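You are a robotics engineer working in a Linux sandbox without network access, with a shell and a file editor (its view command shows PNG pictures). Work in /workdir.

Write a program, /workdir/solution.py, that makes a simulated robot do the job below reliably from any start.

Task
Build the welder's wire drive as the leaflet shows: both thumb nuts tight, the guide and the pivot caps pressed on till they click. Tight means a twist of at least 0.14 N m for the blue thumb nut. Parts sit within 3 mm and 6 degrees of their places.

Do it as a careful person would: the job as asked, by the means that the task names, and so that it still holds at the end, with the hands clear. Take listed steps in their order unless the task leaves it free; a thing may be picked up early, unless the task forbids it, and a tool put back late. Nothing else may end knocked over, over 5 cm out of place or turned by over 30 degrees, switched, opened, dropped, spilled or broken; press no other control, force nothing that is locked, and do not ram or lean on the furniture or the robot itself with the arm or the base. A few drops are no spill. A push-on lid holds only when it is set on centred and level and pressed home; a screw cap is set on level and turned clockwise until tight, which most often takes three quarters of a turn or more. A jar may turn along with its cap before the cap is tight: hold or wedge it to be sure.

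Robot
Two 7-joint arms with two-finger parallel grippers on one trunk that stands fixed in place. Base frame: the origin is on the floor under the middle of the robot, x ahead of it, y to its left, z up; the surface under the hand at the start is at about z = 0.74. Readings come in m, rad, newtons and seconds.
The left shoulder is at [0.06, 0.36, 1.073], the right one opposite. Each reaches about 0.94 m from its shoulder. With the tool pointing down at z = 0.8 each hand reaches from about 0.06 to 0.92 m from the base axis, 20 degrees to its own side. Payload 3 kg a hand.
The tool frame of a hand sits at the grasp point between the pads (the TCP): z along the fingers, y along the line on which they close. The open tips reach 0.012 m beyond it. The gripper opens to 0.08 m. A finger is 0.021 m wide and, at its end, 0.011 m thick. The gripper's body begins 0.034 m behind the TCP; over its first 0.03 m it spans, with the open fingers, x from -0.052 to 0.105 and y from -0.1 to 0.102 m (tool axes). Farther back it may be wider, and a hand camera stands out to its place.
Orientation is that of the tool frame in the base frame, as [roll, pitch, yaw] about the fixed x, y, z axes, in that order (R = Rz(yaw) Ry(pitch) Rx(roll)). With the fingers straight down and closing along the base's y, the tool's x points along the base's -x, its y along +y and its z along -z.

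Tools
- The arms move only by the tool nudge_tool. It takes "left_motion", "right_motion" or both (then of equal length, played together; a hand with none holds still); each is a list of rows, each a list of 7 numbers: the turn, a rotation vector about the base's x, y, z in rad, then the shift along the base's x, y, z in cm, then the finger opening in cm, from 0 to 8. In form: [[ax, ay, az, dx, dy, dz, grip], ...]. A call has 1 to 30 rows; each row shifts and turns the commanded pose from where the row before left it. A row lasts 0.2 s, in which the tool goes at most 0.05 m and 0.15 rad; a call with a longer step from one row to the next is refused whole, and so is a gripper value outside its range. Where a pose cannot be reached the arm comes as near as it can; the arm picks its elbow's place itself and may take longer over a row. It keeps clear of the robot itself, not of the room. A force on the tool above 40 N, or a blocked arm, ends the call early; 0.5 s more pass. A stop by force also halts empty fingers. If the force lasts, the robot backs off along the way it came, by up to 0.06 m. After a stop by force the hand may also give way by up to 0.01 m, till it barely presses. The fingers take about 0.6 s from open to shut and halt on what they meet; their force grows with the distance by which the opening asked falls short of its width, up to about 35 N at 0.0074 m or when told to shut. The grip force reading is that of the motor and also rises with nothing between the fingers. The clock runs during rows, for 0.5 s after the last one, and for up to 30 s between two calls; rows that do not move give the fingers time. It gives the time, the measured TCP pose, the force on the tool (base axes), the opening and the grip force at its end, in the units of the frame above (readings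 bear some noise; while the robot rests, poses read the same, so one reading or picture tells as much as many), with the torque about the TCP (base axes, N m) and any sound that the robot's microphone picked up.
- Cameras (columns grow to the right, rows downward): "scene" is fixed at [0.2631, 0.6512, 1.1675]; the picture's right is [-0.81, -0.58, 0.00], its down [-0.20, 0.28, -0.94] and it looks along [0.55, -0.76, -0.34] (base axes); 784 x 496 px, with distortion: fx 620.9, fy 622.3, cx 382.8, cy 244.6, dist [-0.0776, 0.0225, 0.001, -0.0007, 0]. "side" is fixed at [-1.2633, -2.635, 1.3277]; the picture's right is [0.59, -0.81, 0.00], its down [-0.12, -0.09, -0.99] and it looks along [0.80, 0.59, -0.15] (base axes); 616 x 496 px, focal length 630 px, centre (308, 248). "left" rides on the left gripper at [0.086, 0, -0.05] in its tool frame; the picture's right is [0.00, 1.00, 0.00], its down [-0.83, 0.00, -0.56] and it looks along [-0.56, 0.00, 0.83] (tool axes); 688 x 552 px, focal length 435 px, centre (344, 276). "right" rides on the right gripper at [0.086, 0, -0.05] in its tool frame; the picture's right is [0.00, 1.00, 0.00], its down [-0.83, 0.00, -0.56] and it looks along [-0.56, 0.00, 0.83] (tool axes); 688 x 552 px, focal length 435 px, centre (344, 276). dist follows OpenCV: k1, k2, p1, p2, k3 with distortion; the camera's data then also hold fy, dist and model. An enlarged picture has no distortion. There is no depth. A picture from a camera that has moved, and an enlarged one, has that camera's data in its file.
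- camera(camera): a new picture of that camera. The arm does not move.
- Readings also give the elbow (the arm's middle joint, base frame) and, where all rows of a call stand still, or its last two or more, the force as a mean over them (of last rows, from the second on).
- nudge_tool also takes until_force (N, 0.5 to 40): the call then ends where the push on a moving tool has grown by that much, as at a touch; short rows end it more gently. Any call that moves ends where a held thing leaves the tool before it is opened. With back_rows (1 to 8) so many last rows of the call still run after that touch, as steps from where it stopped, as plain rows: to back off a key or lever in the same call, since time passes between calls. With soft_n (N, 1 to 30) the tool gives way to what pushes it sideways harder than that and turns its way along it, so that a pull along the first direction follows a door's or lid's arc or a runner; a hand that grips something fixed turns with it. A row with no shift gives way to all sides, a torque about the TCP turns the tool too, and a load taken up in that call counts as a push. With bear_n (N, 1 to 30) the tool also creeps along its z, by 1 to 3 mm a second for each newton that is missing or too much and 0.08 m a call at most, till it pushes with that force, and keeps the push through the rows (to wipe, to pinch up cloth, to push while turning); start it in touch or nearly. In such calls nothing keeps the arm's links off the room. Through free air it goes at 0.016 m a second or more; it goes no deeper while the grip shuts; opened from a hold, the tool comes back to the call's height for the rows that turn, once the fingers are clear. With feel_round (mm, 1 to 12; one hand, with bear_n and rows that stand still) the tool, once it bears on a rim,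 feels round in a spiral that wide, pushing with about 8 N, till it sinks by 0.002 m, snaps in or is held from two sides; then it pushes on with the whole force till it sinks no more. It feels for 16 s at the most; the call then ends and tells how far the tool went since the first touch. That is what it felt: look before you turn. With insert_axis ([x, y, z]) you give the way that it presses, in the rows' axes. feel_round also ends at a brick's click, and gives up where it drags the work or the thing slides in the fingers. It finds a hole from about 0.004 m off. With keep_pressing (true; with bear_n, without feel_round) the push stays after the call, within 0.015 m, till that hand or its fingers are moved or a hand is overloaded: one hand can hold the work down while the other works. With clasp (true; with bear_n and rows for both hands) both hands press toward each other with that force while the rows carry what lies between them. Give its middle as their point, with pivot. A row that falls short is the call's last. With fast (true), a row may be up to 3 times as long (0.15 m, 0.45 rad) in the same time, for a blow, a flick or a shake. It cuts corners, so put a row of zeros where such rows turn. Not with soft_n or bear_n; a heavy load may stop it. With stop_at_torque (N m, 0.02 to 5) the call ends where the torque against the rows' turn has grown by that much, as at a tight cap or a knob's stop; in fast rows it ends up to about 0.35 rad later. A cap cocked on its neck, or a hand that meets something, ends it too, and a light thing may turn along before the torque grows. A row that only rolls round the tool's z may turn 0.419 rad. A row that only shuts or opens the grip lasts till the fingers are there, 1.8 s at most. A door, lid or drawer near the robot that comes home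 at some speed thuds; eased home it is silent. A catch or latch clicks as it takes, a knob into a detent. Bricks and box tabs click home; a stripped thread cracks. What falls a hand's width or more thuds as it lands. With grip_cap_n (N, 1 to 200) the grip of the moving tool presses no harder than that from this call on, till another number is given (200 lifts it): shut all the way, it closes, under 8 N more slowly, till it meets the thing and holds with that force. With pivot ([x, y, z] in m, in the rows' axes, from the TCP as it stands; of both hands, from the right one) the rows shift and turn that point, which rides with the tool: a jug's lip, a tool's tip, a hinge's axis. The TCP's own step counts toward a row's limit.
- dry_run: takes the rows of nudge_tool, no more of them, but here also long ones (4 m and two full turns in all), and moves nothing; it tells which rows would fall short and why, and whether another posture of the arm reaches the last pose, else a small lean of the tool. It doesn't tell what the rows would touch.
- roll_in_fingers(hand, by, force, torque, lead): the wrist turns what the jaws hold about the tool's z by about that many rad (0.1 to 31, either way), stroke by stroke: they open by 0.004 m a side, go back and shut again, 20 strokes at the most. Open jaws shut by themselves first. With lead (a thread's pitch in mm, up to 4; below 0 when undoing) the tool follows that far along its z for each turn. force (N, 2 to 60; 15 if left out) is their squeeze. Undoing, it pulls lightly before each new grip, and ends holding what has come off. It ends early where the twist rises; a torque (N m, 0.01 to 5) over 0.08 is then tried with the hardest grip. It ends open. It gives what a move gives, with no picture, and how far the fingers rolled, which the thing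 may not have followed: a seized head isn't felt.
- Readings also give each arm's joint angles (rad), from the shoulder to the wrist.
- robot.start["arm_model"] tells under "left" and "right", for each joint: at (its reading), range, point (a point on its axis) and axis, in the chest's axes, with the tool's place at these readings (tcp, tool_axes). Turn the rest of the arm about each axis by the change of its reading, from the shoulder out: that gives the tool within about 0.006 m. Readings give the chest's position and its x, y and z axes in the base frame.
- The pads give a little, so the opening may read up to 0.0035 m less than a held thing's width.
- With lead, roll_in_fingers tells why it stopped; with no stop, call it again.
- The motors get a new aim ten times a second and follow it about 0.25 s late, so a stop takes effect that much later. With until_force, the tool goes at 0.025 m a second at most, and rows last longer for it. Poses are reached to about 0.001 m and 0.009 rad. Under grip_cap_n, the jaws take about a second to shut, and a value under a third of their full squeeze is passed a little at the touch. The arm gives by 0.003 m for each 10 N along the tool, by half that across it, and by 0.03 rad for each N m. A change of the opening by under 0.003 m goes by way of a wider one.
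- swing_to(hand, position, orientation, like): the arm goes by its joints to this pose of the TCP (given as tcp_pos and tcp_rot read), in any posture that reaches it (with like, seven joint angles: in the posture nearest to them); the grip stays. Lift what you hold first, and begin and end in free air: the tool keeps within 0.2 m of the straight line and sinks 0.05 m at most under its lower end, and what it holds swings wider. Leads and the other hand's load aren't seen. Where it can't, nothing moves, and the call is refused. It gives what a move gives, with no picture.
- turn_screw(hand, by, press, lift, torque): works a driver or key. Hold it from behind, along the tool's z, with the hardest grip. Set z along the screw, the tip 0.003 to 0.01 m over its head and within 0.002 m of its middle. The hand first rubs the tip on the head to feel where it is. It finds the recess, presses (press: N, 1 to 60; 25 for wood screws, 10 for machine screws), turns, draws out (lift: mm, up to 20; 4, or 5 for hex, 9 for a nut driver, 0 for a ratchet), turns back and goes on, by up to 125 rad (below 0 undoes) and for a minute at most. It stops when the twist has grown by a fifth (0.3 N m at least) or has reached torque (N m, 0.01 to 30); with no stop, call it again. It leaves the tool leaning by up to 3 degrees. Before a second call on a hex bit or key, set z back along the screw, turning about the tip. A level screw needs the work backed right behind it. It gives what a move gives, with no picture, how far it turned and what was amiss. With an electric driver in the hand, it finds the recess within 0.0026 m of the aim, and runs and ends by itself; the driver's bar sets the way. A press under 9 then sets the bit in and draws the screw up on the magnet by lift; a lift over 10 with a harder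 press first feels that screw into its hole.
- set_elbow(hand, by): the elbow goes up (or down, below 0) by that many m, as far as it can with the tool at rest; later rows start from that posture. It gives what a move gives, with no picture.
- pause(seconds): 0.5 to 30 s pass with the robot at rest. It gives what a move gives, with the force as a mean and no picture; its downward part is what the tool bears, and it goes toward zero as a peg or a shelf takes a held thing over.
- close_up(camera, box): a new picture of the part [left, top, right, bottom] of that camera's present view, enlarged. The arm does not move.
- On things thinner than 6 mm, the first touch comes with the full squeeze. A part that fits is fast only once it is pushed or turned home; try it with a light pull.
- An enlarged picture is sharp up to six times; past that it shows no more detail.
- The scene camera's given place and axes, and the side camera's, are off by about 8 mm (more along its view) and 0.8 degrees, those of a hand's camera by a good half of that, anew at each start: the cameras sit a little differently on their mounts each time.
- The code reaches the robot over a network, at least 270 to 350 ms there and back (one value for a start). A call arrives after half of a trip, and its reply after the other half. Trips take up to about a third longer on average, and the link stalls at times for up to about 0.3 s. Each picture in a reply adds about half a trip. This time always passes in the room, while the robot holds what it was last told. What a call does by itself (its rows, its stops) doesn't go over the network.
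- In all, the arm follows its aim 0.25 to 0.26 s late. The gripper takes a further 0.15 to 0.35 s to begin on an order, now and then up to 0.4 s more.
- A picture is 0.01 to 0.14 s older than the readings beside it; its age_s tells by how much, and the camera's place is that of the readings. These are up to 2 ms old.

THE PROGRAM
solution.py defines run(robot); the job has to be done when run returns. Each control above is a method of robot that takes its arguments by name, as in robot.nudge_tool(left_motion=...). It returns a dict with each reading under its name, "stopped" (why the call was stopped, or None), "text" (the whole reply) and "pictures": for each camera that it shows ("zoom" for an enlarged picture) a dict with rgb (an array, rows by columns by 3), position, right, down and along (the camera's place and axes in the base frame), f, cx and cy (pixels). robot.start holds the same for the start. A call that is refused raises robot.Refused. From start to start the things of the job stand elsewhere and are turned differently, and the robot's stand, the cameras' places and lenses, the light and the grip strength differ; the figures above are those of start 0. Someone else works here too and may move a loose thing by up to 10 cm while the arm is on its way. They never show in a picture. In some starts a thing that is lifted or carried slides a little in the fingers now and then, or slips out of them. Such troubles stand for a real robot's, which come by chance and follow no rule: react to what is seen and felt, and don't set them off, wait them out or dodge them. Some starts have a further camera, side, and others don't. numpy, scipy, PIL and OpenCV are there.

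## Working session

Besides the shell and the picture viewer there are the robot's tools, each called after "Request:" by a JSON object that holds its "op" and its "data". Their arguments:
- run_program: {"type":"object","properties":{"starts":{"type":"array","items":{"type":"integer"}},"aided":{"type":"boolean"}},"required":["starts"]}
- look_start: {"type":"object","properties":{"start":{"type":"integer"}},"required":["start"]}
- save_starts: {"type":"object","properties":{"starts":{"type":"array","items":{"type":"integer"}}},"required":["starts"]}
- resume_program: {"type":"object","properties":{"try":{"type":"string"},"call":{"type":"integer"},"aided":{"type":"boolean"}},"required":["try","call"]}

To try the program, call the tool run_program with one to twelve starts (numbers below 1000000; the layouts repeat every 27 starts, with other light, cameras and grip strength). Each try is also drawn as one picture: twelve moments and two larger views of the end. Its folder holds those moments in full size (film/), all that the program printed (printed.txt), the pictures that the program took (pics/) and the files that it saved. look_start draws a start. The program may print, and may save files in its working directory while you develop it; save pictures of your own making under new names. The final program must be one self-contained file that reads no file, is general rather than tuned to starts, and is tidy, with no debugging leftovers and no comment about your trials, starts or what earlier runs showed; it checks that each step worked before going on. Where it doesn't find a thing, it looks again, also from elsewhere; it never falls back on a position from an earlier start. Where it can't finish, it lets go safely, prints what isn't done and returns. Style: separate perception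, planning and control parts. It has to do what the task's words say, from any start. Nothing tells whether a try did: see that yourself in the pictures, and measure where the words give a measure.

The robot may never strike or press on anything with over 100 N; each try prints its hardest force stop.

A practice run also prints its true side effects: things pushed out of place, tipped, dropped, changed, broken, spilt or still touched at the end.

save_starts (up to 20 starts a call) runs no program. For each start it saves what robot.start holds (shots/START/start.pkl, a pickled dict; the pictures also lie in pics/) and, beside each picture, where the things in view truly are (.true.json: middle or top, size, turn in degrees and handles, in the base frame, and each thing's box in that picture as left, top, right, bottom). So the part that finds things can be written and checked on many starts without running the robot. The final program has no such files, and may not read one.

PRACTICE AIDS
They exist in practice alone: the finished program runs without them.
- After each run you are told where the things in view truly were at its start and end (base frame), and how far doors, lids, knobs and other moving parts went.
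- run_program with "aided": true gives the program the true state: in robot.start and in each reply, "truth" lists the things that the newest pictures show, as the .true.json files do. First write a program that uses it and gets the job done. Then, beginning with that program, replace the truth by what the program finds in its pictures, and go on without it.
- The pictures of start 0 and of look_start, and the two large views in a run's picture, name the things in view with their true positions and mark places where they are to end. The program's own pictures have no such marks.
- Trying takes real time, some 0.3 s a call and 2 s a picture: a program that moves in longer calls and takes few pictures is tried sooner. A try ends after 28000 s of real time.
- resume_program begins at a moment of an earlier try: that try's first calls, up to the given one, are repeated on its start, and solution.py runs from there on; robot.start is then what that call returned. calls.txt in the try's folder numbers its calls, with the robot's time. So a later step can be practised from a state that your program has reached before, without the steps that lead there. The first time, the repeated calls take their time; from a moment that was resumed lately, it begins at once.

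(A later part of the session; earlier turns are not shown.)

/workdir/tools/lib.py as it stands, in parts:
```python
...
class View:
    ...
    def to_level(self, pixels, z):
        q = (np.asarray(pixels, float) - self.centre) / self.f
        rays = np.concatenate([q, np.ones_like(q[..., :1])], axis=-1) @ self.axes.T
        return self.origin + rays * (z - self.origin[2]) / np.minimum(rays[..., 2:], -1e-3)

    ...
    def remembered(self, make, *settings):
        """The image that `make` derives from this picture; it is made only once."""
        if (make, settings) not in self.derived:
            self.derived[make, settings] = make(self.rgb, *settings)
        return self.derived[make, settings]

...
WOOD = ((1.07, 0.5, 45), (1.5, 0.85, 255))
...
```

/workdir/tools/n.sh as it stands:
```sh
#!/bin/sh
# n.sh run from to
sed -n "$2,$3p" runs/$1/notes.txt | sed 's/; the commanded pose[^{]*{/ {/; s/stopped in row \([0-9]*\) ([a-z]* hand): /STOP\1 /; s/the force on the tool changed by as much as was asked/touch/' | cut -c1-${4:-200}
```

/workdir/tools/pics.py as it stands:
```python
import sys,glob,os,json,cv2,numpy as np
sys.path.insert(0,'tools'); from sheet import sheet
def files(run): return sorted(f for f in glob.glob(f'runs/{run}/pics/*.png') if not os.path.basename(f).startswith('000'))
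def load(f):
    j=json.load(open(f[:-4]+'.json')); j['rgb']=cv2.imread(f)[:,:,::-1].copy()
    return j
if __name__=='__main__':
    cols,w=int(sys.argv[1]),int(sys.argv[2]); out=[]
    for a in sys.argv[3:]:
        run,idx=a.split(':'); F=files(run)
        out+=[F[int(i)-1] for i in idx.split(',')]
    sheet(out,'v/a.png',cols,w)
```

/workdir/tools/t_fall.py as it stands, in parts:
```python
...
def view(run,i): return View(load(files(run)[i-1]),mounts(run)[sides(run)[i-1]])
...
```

View /workdir/v/a.png

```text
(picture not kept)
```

```bash
cd /workdir && sh tools/n.sh 021_start216 255 450 170 | grep -v "^pic\|^plate\|^path" | sed 's/M\[[^]]*\]//; s/ g[0-9.]* / /' | cut -c1-150
```

```text
slide 0.00 0.00 0.77
play l t214.2 p[775.9 133.2 828.8] y-30 F[-1.4, -0.3, -1.0]  o16.9 STOP9 touch {'until_force': 4} [ 0.11 -0.18 19.2 ]
height 16.20 off [ 0.11 -0.18]
play l t221.4 p[777.2 132.9 820.7] y-29 F[-0.5, 0.5, 0.5]  o16.8 the left tool went since the first touch: [0.0006, -0.0003, -0.001] STOP5 it sa
height 8.10 off [ 1.42 -0.47]
play l t222.6 p[777.1 132.8 820.7] y-30 F[-1.5, 0.7, -0.9]  o16.8 STOP2 touch {'until_force': 4} [-0.11 -0.11 11.1 ]
harder 8.10
play l t224.2 p[777.  132.8 820.8] y-30 F[0.0, -0.3, -0.3]  o16.8 STOP4 touch {'until_force': 9} [-0.21 -0.11 11.2 ]
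slide -0.75 2.00 0.71
height 8.73 off [ 1.43 -0.9 ]
play l t226.2 p[777.5 132.5 825.8] y-30 F[-3.1, -1.4, -0.6]  o16.8  {'until_force': 15} [0.3 0.  0.3]
play l t228.3 p[777.1 132.3 820.8] y-22 F[-1.0, -0.5, -1.5]  o16.8 STOP6 touch {'until_force': 4} [-0.01 -0.48 12.03]
harder 9.03
play l t230.2 p[777.  132.5 819.6] y-22 F[-2.1, 0.1, -0.8]  o16.8 STOP5 touch {'until_force': 9} [-0.11 -0.28 10.83]
height 7.83 off [ 1.31 -0.75]
play l t231.6 p[777.2 132.9 824.8] y-22 F[-1.2, -0.2, -0.3]  o16.8  {'until_force': 15} [0.2 0.4 0.2]
play l t233.3 p[777.3 133.1 822.1] y-14 F[-0.4, 0.3, -1.0]  o16.8 STOP4 touch {'until_force': 4} [ 0.25  0.48 13.33]
harder 10.33
play l t235.1 p[777.2 133.  822.1] y-14 F[-0.2, -0.3, 0.1]  o16.8 STOP4 touch {'until_force': 9} [ 0.15  0.38 13.33]
height 10.33 off [ 1.56 -0.08]
play l t236.5 p[777.5 132.6 825.7] y-14 F[-0.5, 0.4, -1.5]  o16.8  {'until_force': 15} [ 0.3 -0.4 -1.4]
play l t238.0 p[777.2 132.6 825. ] y-9 F[-0.4, 0.7, -0.4]  o16.8 STOP3 touch {'until_force': 4} [ 0.17  0.14 16.23]
harder 13.23
play l t240.2 p[777.1 132.7 820.7] y-6 F[0.3, -0.1, -0.3]  o16.8 STOP7 touch {'until_force': 9} [ 0.07  0.24 11.93]
slide 0.00 2.00 0.83
height 9.12 off [1.49 0.3 ]
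play l t242.2 p[777.1 133.1 824.9] y-6 F[2.4, 0.7, -1.8]  o16.8  {'until_force': 15} [ 0.  -0.2 -1. ]
play l t244.1 p[777.5 133.5 822.8] y2 F[-2.6, 3.0, -0.1]  o16.8 STOP5 touch {'until_force': 4} [ 0.48  1.14 14.02]
harder 11.02
play l t246.2 p[777.2 133.4 819.9] y2 F[-1.5, 3.5, 1.8]  o16.8 STOP7 touch {'until_force': 9} [ 0.18  1.04 11.12]
height 8.12 off [1.6  0.58]
play l t247.5 p[777.3 133.3 824.2] y2 F[0.1, 5.0, -0.6]  o16.8  {'until_force': 15} [ 0.1 -0.1 -0.7]
play l t248.8 p[777.2 133.5 823.4] y6 F[-0.2, 0.6, -1.3]  o16.8 STOP2 touch {'until_force': 4} [ 0.16  1.31 14.62]
harder 11.62
play l t250.5 p[777.2 133.3 822.5] y10 F[-1.3, 3.0, -0.7]  o16.8 STOP5 touch {'until_force': 9} [ 0.16  1.11 13.72]
height 10.72 off [1.58 0.65]
play l t251.7 p[777.4 133.5 825.6] y10 F[2.4, 3.3, -3.2]  o16.8  {'until_force': 15} [ 0.2  0.2 -1.9]
play l t253.1 p[777.4 133.7 825.4] y16 F[0.7, 0.5, -1.1]  o16.8 STOP3 touch {'until_force': 4} [ 0.32  1.67 16.62]
harder 13.62
play l t255.3 p[777.2 133.6 821. ] y18 F[-1.8, 1.8, 0.5]  o16.8 STOP6 touch {'until_force': 9} [ 0.12  1.57 12.22]
height 9.22 off [1.54 1.1 ]
play l t256.5 p[777.2 133.7 825.6] y18 F[2.0, 3.6, -2.4]  o16.8  {'until_force': 15} [ 0.   0.1 -0.4]
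play l t257.9 p[776.4 131.5 826.6] y18 F[-0.2, -0.2, 0.3]  o26.4  {} [-0.8  -2.13  0.72]
play l t259.8 p[775.5 129.3 882.4] y18 F[-1.0, -0.4, 0.5]  o26.4  {} [-0.9  -2.2  -0.14]
play l t262.6 p[677.9 189.2 998.7] y-16 F[0.4, 0.7, 1.0]  o26.4  {} [ 0.15  0.44 -2.08]
seat score 0.64
SEEN pinion 9.20 0.00
play l t267.1 p[764.1 109.4 903. ] y62 F[0.4, 0.2, 0.2]  o26.4  {} [-0.8   0.04  1.39]
seat score 0.60
SEEN pinion 8.40 0.00
play l t272.2 p[768.8 156.5 902. ] y-68 F[0.3, 0.3, -0.3]  o26.4  {} [ 1.74 -0.76  0.46]
seat score 0.61
SEEN pinion 8.80 0.00
SETBACK the brass pinion at (0, -32) mm on the plate isn't down on its seat
PLAN pinion left cost 1.3 w18 askew 0 seat True lean 0 yaw -30->-30 at [777. 133. 820.] to [777. 133. 787.]  
play l t275.1 p[778.4 133.1 883.1] y-30 F[0.0, 0.3, 0.0]  o26.4  {} [1.22 0.26 0.56]
locate pinion 0.60 [-0.8  0.   0. ]
play l t277.3 p[776.1 131.7 844.6] y-30 F[0.5, 0.7, 0.0]  o26.4  {} [-0.79 -0.88 -0.77]
locate pinion 0.53 [0. 0. 0.]
play l t280.0 p[776.9 132.2 821.6] y-30 F[0.6, -0.4, 1.3]  o26.4  {'until_force': 5} [-0.05 -0.48  1.73]
play l t281.4 p[777.7 132.4 821.4] y-30 F[0.8, 0.1, 1.0]  o16.9  {} [ 0.77 -0.13  1.01]
hold [ -1.1   -0.   -26.18] 45.73
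play l t283.8 p[778.8 131.8 840.2] y-30 F[-0.5, 0.8, -1.1]  o16.9  {} [ 0.64 -0.46 -0.5 ]
slide 0.25 0.00 0.85
play l t288.3 p[777.8 132.3 822.1] y-30 F[-0.2, -0.2, 0.4]  o16.9 STOP12 touch {'until_force': 4} [-0.34 -0.01 12.33]
harder 9.33
play l t290.3 p[778.  132.4 821.8] y-30 F[1.3, -0.1, -0.5]  o16.9 STOP5 touch {'until_force': 9} [-0.14  0.09 12.03]
height 9.03 off [-0.15  0.09]
play l t291.5 p[778.1 132.2 827.2] y-30 F[-0.4, -0.3, -1.1]  o16.9  {'until_force': 15} [ 0.1 -0.2  0.4]
play l t293.4 p[778.1 132.3 822. ] y-22 F[0.5, -0.5, -0.7]  o16.9 STOP5 touch {'until_force': 4} [-0.11 -0.15 12.23]
harder 9.23
play l t295.3 p[778.  132.3 821.3] y-22 F[-1.0, 0.4, -1.3]  o16.9 STOP5 touch {'until_force': 9} [-0.21 -0.15 11.53]
slide 0.00 0.00 0.80
height 8.11 off [-0.32  0.05]
play l t297.2 p[778.1 132.9 823.5] y-22 F[-5.3, -0.4, -1.8]  o16.9  {'until_force': 15} [ 0.2  0.4 -2.4]
play l t298.9 p[779.2 132.7 824.8] y-14 F[-0.9, 0.1, -1.4]  o16.7 STOP4 touch {'until_force': 4} [ 0.93  0.1  15.01]
harder 12.01
play l t300.6 p[779.1 132.7 824.5] y-14 F[2.3, 2.8, -0.2]  o16.7 STOP5 touch {'until_force': 9} [ 0.83  0.1  14.71]
height 11.71 off [0.83 0.1 ]
play l t301.8 p[778.4 132.7 829.3] y-14 F[5.4, 0.5, -0.4]  o16.7  {'until_force': 15} [-0.7  0.  -0.2]
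play l t304.1 p[778.  132.9 821.7] y-6 F[3.4, 1.3, -2.5]  o16.7 STOP8 touch {'until_force': 4} [-0.3   0.15 11.91]
harder 8.91
play l t306.3 p[778.  132.9 820.3] y-6 F[0.5, 1.0, -1.1]  o16.7 STOP6 touch {'until_force': 9} [-0.3   0.15 10.51]
height 7.51 off [-0.3   0.16]
play l t307.5 p[777.8 132.8 824.1] y-6 F[1.4, 1.1, -0.8]  o16.7  {'until_force': 15} [-0.2 -0.1 -1.2]
play l t309.2 p[777.8 133.2 822.4] y2 F[0.4, 0.8, -0.6]  o16.7 STOP4 touch {'until_force': 4} [-0.5   0.3  12.61]
harder 9.61
play l t310.6 p[778.  133.1 821.9] y2 F[-2.7, 2.1, 0.1]  o16.7 STOP3 touch {'until_force': 9} [-0.3   0.2  12.11]
slide 0.00 0.00 0.72
height 9.23 off [-0.21 -0.  ]
play l t312.5 p[778.4 132.7 825.5] y2 F[-3.1, 3.0, -1.7]  o16.7  {'until_force': 15} [ 0.3 -0.2 -1.5]
play l t314.1 p[778.1 133.  825. ] y10 F[-3.2, 2.7, -1.3]  o16.7 STOP4 touch {'until_force': 4} [-0.2  -0.05 15.23]
harder 12.23
play l t316.0 p[778.2 133.5 821.8] y10 F[-2.7, 2.6, 1.8]  o16.7 STOP5 touch {'until_force': 9} [-0.1   0.45 12.03]
height 9.03 off [-0.1   0.45]
play l t317.2 p[778.2 133.2 824.4] y10 F[-4.1, 3.1, -1.9]  o16.7  {'until_force': 15} [ 0.  -0.3 -2.4]
play l t319.0 p[778.1 133.6 823.1] y18 F[-2.2, 1.6, -0.3]  o16.7 STOP5 touch {'until_force': 4} [-0.16  0.4  13.33]
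harder 10.33
play l t320.7 p[778.1 133.5 821.6] y18 F[-4.9, 3.7, 0.8]  o16.7 STOP4 touch {'until_force': 9} [-0.16  0.3  11.83]
height 8.83 off [-0.16  0.3 ]
play l t321.9 p[778.2 133.5 821.6] y18 F[-4.2, 2.5, -4.5]  o16.7  {'until_force': 15} [ 0.1  0.  -5. ]
play l t323.5 p[778.2 133.8 822.4] y26 F[-4.1, 4.5, 0.5]  o16.7 STOP4 touch {'until_force': 4} [-0.    0.46 12.63]
harder 9.63
play l t325.0 p[778.  133.9 821.6] y26 F[-0.5, 1.8, -1.7]  o16.7 STOP4 touch {'until_force': 9} [-0.2   0.56 11.83]
height 8.83 off [-0.2   0.55]
play l t326.3 p[778.4 133.7 826.9] y26 F[-2.3, 1.5, -1.2]  o16.7  {'until_force': 15} [ 0.4 -0.2  0.3]
SETBACK the brass pinion at (0, -32) mm on the plate won't go down
play l t327.9 p[778.3 133.2 840.3] y26 F[-0.7, -0.4, -0.7]  o16.7  {'until_force': 10} [ 0.18 -0.64 -0.26]
play l t331.0 p[778.6 131.8 841.4] y-30 F[0.5, -0.5, 0.1]  o16.7  {} [ 0.69 -0.35  0.63]
play l t334.2 p[777.9 132.  821.7] y-30 F[1.1, -0.3, 0.3]  o16.7 STOP11 touch {'until_force': 3} [-0.01 -0.15  3.13]
set down [-0.01 -0.15  0.13]
play l t335.9 p[778.  132.1 821.9] y-30 F[0.3, -0.5, 0.1]  o26.8  {} [0.1 0.1 0.2]
play l t337.9 p[777.7 132.7 882.3] y-30 F[-0.4, 0.3, 0.3]  o26.8  {} [-0.3  0.6 -0.3]
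PLAN pinion left cost 2.5 w18 askew 0 seat True lean 0 yaw -30->-30 at [777. 133. 811.] to [777. 133. 787.]  
play l t339.6 p[776.3 132.8 882.3] y-30 F[-0.2, 0.1, -0.5]  o26.8  {} [-0.65  0.24 -0.3 ]
locate pinion 0.73 [-0.8  0.8  0. ]
play l t342.0 p[775.4 132.5 834.9] y-30 F[0.2, 0.6, 0.4]  o26.8  {} [-0.86 -0.71 -1.69]
locate pinion 0.65 [0. 0. 0.]
play l t344.7 p[776.7 133.2 816.1] y-30 F[0.4, -0.5, -0.6]  o26.8 STOP6 touch {'until_force': 5} [ 0.44 -0.01  5.01]
SETBACK the fingers met something beside the brass pinion
play l t347.3 p[711.7 151.8 959.4] y-18 F[0.3, 1.0, 0.7]  o26.8  {} [-2.25 -1.26 -0.08]
play l t352.5 p[758.8 114.4 900.9] y47 F[-0.9, -0.9, -0.4]  o26.8  {} [ 0.45  1.12 -0.67]
play l t357.6 p[772.3 160.3 902.3] y-83 F[0.7, 0.0, 0.4]  o26.8  {} [-0.5   1.29  0.75]
identify pinion 0.69 0.68 [776.63 132.4  786.57] 0.00
identify pinion 0.68 0.69 [776.63 133.2  786.57] 0.00
stock board [ 805. -124.  761.] n=10 missing [] roll[ 690. -178.  761.] roll[ 756. -202.  761.] nut[ 829. -138.  761.] nut[752. -71. 761.] arm[ 888. -
PLAN pinion left cost 2.5 w18 askew 0 seat True lean 0 yaw -30->-30 at [776. 133. 811.] to [777. 133. 787.]  
play l t361.2 p[776.4 131.7 882.7] y-30 F[-0.1, -0.7, -0.6]  o26.8  {} [-0.12 -0.87  0.11]
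locate pinion 0.70 [-0.8  0.8  0. ]
play l t363.6 p[775.8 133.9 836. ] y-30 F[-0.2, 0.6, 0.0]  o26.8  {} [-0.23  0.76 -0.59]
locate pinion 0.65 [0. 0. 0.]
play l t366.4 p[775.8 133.7 815.6] y-30 F[0.1, -0.5, -0.7]  o26.8 STOP6 touch {'until_force': 5} [-0.27  0.58  4.51]
SETBACK the fingers met something beside the brass pinion
play l t369.0 p[710.5 152.1 959.4] y-17 F[-0.3, 1.1, -1.3]  o26.8  {} [-2.54 -1.44 -0.08]
play l t374.1 p[759.6 113.7 901.4] y47 F[-0.1, -0.2, -0.8]  o26.8  {} [ 1.05  0.17 -0.17]
play l t379.2 p[772.7 159.9 901.4] y-83 F[-0.6, -0.1, -0.1]  o26.8  {} [-0.29  0.66 -0.12]
identify pinion 0.70 0.65 [776.01 132.59 786.57] 0.00
identify pinion 0.65 0.70 [776.01 133.39 786.57] 0.00
stock board [ 805. -124.  761.] n=10 missing [] roll[ 690. -178.  761.] roll[ 756. -202.  761.] nut[ 829. -138.  761.] nut[752. -71. 761.] arm[ 888. -
PLAN pinion left cost 2.5 w18 askew 0 seat True lean 0 yaw -30->-30 at [776. 133. 811.] to [777. 133. 787.]  
play l t382.7 p[777.1 131.9 882.1] y-30 F[0.2, -0.5, -1.0]  o26.8  {} [ 0.63 -0.62 -0.47]
locate pinion 0.67 [-0.8  0.8  0. ]
play l t385.0 p[777.5 132.4 835.8] y-30 F[0.4, -0.1, -0.1]  o26.8  {} [ 1.34 -0.74 -0.72]
locate pinion 0.61 [0. 0. 0.]
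play l t387.7 p[776.7 131.9 811.5] y-30 F[0.0, -0.3, -0.4]  o26.8  {'until_force': 5} [ 0.5  -1.22  0.48]
play l t389.1 p[776.8 132.3 811.4] y-30 F[1.4, 0.8, -0.1]  o16.4  {} [ 0.45 -0.46  0.23]
hold [ -1.28   0.   -24.76] 30.23
play l t391.5 p[779.3 131.8 839.6] y-30 F[0.3, -0.1, -1.1]  o16.4  {} [ 0.95 -0.4   0.3 ]
slide 0.00 0.00 0.70
play l t397.4 p[777.2 132.8 811.1] y-30 F[0.7, -1.3, -0.4]  o16.4 STOP18 touch {'until_force': 4} [-1.16  0.61  2.77]
height -0.23 off [-1.16  0.6 ]
play l t398.8 p[776.1 133.5 811. ] y-30 F[-1.3, -1.3, 0.9]  o26.4  {} [-1.1  0.7 -0.1]
play l t400.9 p[776.1 133.7 883.2] y-30 F[0.5, -0.2, 0.0]  o26.7  {} [0.   0.2  0.63]
```

```bash
cd /workdir && for f in runs/01[456]_*/notes.txt runs/02[01]_*/notes.txt; do awk -v f=$(basename $(dirname $f)) '/^PLAN/{on=($2=="pinion" && $0~/seat True/); if(on) printf "%s l%s: ", f, $13} on&&/^harder/{printf "h%.0f>", $2} on&&/^height/{printf "%.1f ", $2} on&&/^SEEN|^SETB/{print ""; on=0}' $f; done; grep -h "^harder" -A2 runs/021_*/notes.txt | awk '/^harder/{h=$2} /^height/{printf "%.0f>%.0f ", h,$2}'; cat tools/topple.py
```

```text
014_start29 lyaw: 7.7 0.0 
014_start36 lyaw: 16.9 -0.2 
014_start49 lyaw: 10.0 0.4 
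014_start53 lyaw: 16.9 0.1 
015_start138 lyaw: 10.2 14.8 -0.7 
015_start139 lyaw: -0.1 
015_start141 lyaw: 10.0 0.1 
015_start142 lyaw: 10.4 10.0 -0.0 
015_start143 lyaw: 10.6 10.8 6.1 -0.1 
015_start145 lyaw: 16.9 9.5 10.2 0.1 
015_start147 lyaw: 16.7 -0.3 
015_start148 lyaw: -0.1 
015_start149 lyaw: 17.5 9.0 9.1 8.7 7.5 10.4 7.3 7.8 8.8 
015_start149 lyaw: 17.9 -2.9 
015_start150 lyaw: 9.4 -0.3 
015_start151 lyaw: 17.4 -0.2 
015_start152 lyaw: 18.6 -0.5 
016_start142 lyaw: 16.7 -0.3 
016_start143 lyaw: 4.3 0.4 
016_start145 lyaw: 
016_start145 lyaw: 10.0 7.1 5.0 4.9 8.5 10.3 4.3 6.0 
016_start147 lyaw: 17.1 7.2 7.5 7.7 10.6 10.3 5.7 10.5 2.4 
016_start151 lyaw: 
016_start151 lyaw: 17.1 -0.8 
016_start9 lyaw: 10.4 9.8 9.2 13.1 -0.6 
020_start139 lyaw: 16.6 -2.3 
020_start208 lyaw: -0.8 
020_start209 lyaw: -0.3 
020_start210 lyaw: 11.2 2.1 
020_start212 lyaw: 
020_start212 lyaw: -0.0 
020_start214 lyaw: 9.8 12.7 17.4 -0.3 
020_start216 lyaw: 9.7 7.2 10.3 10.2 13.6 -0.1 
020_start218 lyaw: -0.3 
020_start219 lyaw: 9.0 -0.3 
020_start220 lyaw: 17.9 -0.2 
021_start139 lyaw: 17.2 -2.6 
021_start216 lyaw: 16.2 8.1 h8>8.7 h9>7.8 h10>10.3 h13>9.1 h11>8.1 h12>10.7 h14>9.2 
021_start216 lyaw: h9>9.0 h9>8.1 h12>11.7 h9>7.5 h10>9.2 h12>9.0 h10>8.8 h10>8.8 
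021_start216 lyaw: 
021_start216 lyaw: 
021_start216 lyaw: -0.2 
021_start244 lyaw: 16.4 8.7 h9>9.4 h8>-0.1 
021_start248 lyaw: h8>0.0 
021_start249 lyaw: 16.7 8.6 h9>-0.3 
021_start250 lyaw: h10>-0.3 
021_start251 lyaw: 16.3 -0.1 
021_start252 lyaw: 17.3 -0.2 
021_start254 lyaw: 16.7 -0.8 
021_start255 lyaw: 17.6 -0.5 
021_start256 lyaw: 16.6 -0.3 
26>0 26>-0 10>0 10>-0 25>-0 27>-1 26>-0 9>8 10>10 11>8 12>11 14>9 9>9 12>12 9>8 12>9 10>9 10>9 10>0 10>-0 26>-1 26>1 8>-0 10>10 16>0 8>0 9>-0 10>0 19>0 10>0 9>-0 10>-0 5>-0 11>-0 25>-0 26>26 10>-0 11>-0 26>26 10>0 10>0 25>26 25>-0 27>26 10>-0 10>-0 15>-0 26>-0 10>0 16>0 10>-0 13>-1 
def topple(job,kind,grip,rng):
    bench=job.bench; best=None
    for part in [p for p in bench.loose if p.kind is kind]:
        for side in SHOULDER:
            for lean in (-36,-28,-20):
                for pose,cost in grip_options(side,part.pose,grip,lean*DEG,bench.obstacles(but=part),bench.far_edge):
                    c=cost+(lean+36)/8+rng.random()
                    if best is None or c<best[0]: best=(c,part,side,pose)
    if best is None: return False
    _,part,side,pose=best; hand=job.hands[side]; spot=free_spots(bench,part)[0]
    job.take(Transfer(0,part,side,grip,pose,pose,part.pose,False))
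    goal=ToolPose(spot+UP*rng.uniform(0.04,0.055),bearing(side,spot)+rng.uniform(-1,1),pose.lean)
    job.carry(hand,goal)
    hand.go_along([(goal.raised(0.03),0.015),(replace(goal.raised(0.03),lean=30*DEG),0.015)])
    hand.lower(replace(goal.raised(-0.012),lean=30*DEG),force=3,slow=0.01)
    job.let_go(hand); return True
def run(robot):
    job=Job(robot); job.survey_plate(); job.survey_board()
    rng=np.random.default_rng(int(job.bench.plate.pos[0]*1e6))
    for kind,grip in ((GUIDE,GUIDE.grips[0]),(ARM,ARM.grips[1]),(GUIDE,GUIDE.grips[1]),(ARM,ARM.grips[1])):
        try:
            job.empty_hands()
            if not topple(job,kind,grip,rng): print('no topple',kind.name); continue
        except Setback as s: print('topple setback',s)
        seat=[s for s in SEATS if s.kind is kind][0]; log=[]
        for k in range(9):
            try:
                job.empty_hands()
                if job.bench.missing(): job.search_parts()
                if job.bench.missing(): log.append('MISSING'); break
                lying=[p for p in job.bench.loose if p.kind.fall]
                if not lying: log.append('stands'); break
                plan=plan_next_move(job.builder.side,job.bench,seat,lying); note('PLAN',kind,plan)
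                if plan is None: log.append('NOPLAN '+fmt(lying[0].kind)); break
                log.append(fmt(plan.part.kind)+(' stage' if plan.target else f' tip{plan.pick.lean/DEG:.0f}'))
                job.stage(plan) if plan.target else job.tip_up(plan)
            except Setback as s: note('SETBACK',s); log.append(str(s)[:70])
        print(kind.name,log,'pic',NPIC[0])
        if log[-1]!='stands': break
    job.stand_clear()
```

```bash
cd /workdir && sed -n 255,325p runs/021_start216/notes.txt | grep "^pic" | tr '\n' ' '; python3 tools/pics.py 3 520 021_start216:38,39,41,43,44,45
```

```text
pic 41 left pic 42 left pic 43 left pic 44 left pic 45 left pic 46 left pic 47 left pic 48 left pic 49 left pic 50 left 
```

View /workdir/v/a.png

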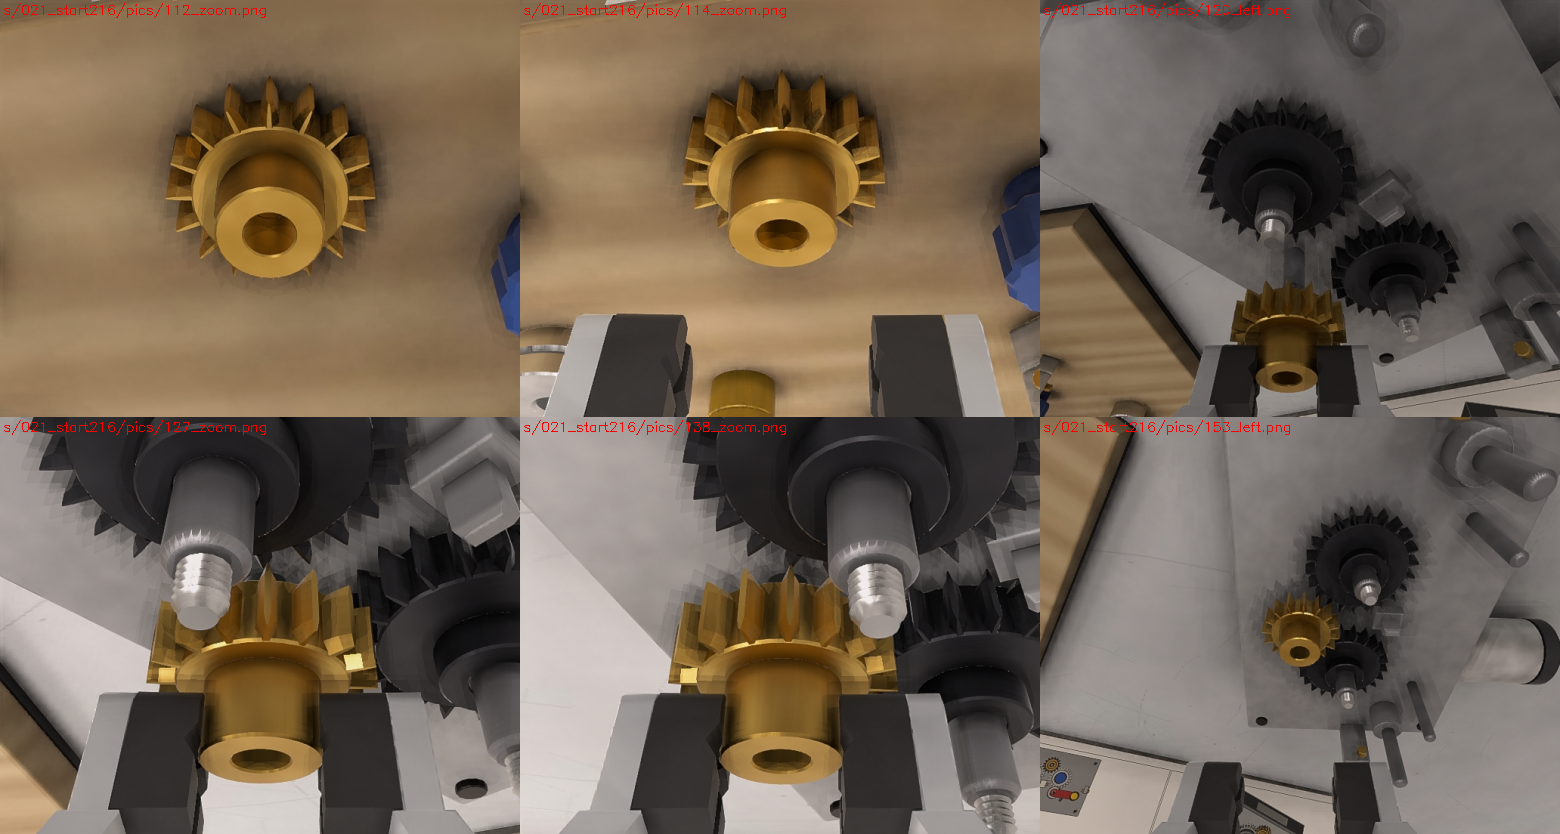

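```bash
cd /workdir && for s in 139 244 248 249 250 251 252 253 254 255 256; do echo -n "$s: "; grep "^stock" runs/021_start$s/notes.txt | sed 's/stock board \[\([^]]*\)\].*/\1/' | awk '{printf "(%d,%d) ", $1,$2}' | cut -c1-200; echo; done; cat > tools/t_board.py <<'E'
from t_fall import *
for run in ('021_start253','021_start244','021_start256'):
    L=open(f'runs/{run}/notes.txt').read().split('\n'); n=0; idx=[]
    for l in L:
        if l.startswith('pic '): n=int(l.split()[1])
    for i in range(7,n+1):
        if 'zoom' in files(run)[i-1]: continue
        v=view(run,i)
        wood = cv2.morphologyEx(v.remembered(colour_mask, WOOD), cv2.MORPH_OPEN, np.ones((5, 5), np.uint8))
        contours, _ = cv2.findContours(wood, cv2.RETR_EXTERNAL, cv2.CHAIN_APPROX_SIMPLE)
        if not contours: continue
        c=max(contours,key=cv2.contourArea)
        m,s,a=cv2.minAreaRect(np.float32(v.to_level(c[:,0],0.76)[:,:2]))
        if np.allclose(s,0.25,atol=0.018): print(run,i,np.round(np.array(m)*1000,1),np.round(np.array(s)*1000,1),round(a,1))
E
cd tools && python3 t_board.py
```

```text
139: (747,-62) (747,-62) 

244: (718,-62) (719,-62) (719,-62) (712,-69) 

248: (740,-76) (740,-75) (746,-80) 

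249: (727,-171) (728,-171) 

250: (728,-150) (729,-150) 

251: (721,-141) (722,-141) (722,-141) 

252: (710,0) (710,0) 

253: (755,-54) (756,-54) (753,-48) (753,-48) (752,-49) (752,-49) (755,-54) (752,-49) (752,-49) 

254: (718,-67) (719,-67) 

255: (710,-49) (710,-49) (706,-54) 

256: (762,-142) (763,-141) (762,-141) 

021_start253 7 [755.2 -54.1] [250.6 250. ] 13.2
021_start253 8 [755.4 -54.1] [249.4 249.6] 13.2
021_start253 9 [755.5 -54.4] [249.5 249.9] 13.2
021_start253 10 [755.6 -54.2] [249.6 249.3] 13.2
021_start253 19 [753.7 -48.1] [250.7 258.9] 13.5
021_start253 38 [752.1 -49.5] [253.6 255.9] 13.5
021_start253 50 [755.4 -54. ] [250.9 250.9] 13.2
021_start253 55 [752.1 -49.1] [254.2 256.3] 13.6
021_start253 67 [752.3 -48.8] [254.  256.7] 13.6
021_start244 7 [718.3 -62. ] [247.6 247.7] 0.3
021_start244 8 [718.  -61.2] [247.6 247.6] 0.3
021_start244 9 [718.9 -62.2] [247.7 248.6] 0.3
021_start244 10 [719.1 -61.9] [248.4 247.8] 0.2
021_start244 16 [716.6 -52.7] [247.9 265.5] 0.3
021_start244 17 [714.3 -57. ] [253.1 258.1] 0.2
021_start244 86 [716.3 -55.6] [247.5 262.3] 0.3
021_start244 109 [715.6 -57.5] [250.3 258.5] 0.4
021_start244 116 [712.6 -68.6] [253.2 234.6] 0.3
021_start256 7 [ 762.4 -141.8] [249.7 249.5] 15.3
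021_start256 8 [ 762.4 -141.3] [248.6 249. ] 15.3
021_start256 9 [ 762.7 -141.6] [249.6 250. ] 15.2
021_start256 10 [ 762.6 -141.4] [249.3 249.3] 15.3
021_start256 17 [ 767.3 -133.7] [242.9 260. ] 15.7
021_start256 39 [ 762.4 -141. ] [251.2 250.4] 15.7
021_start256 52 [ 766.5 -134.1] [244.8 260.1] 15.8
```

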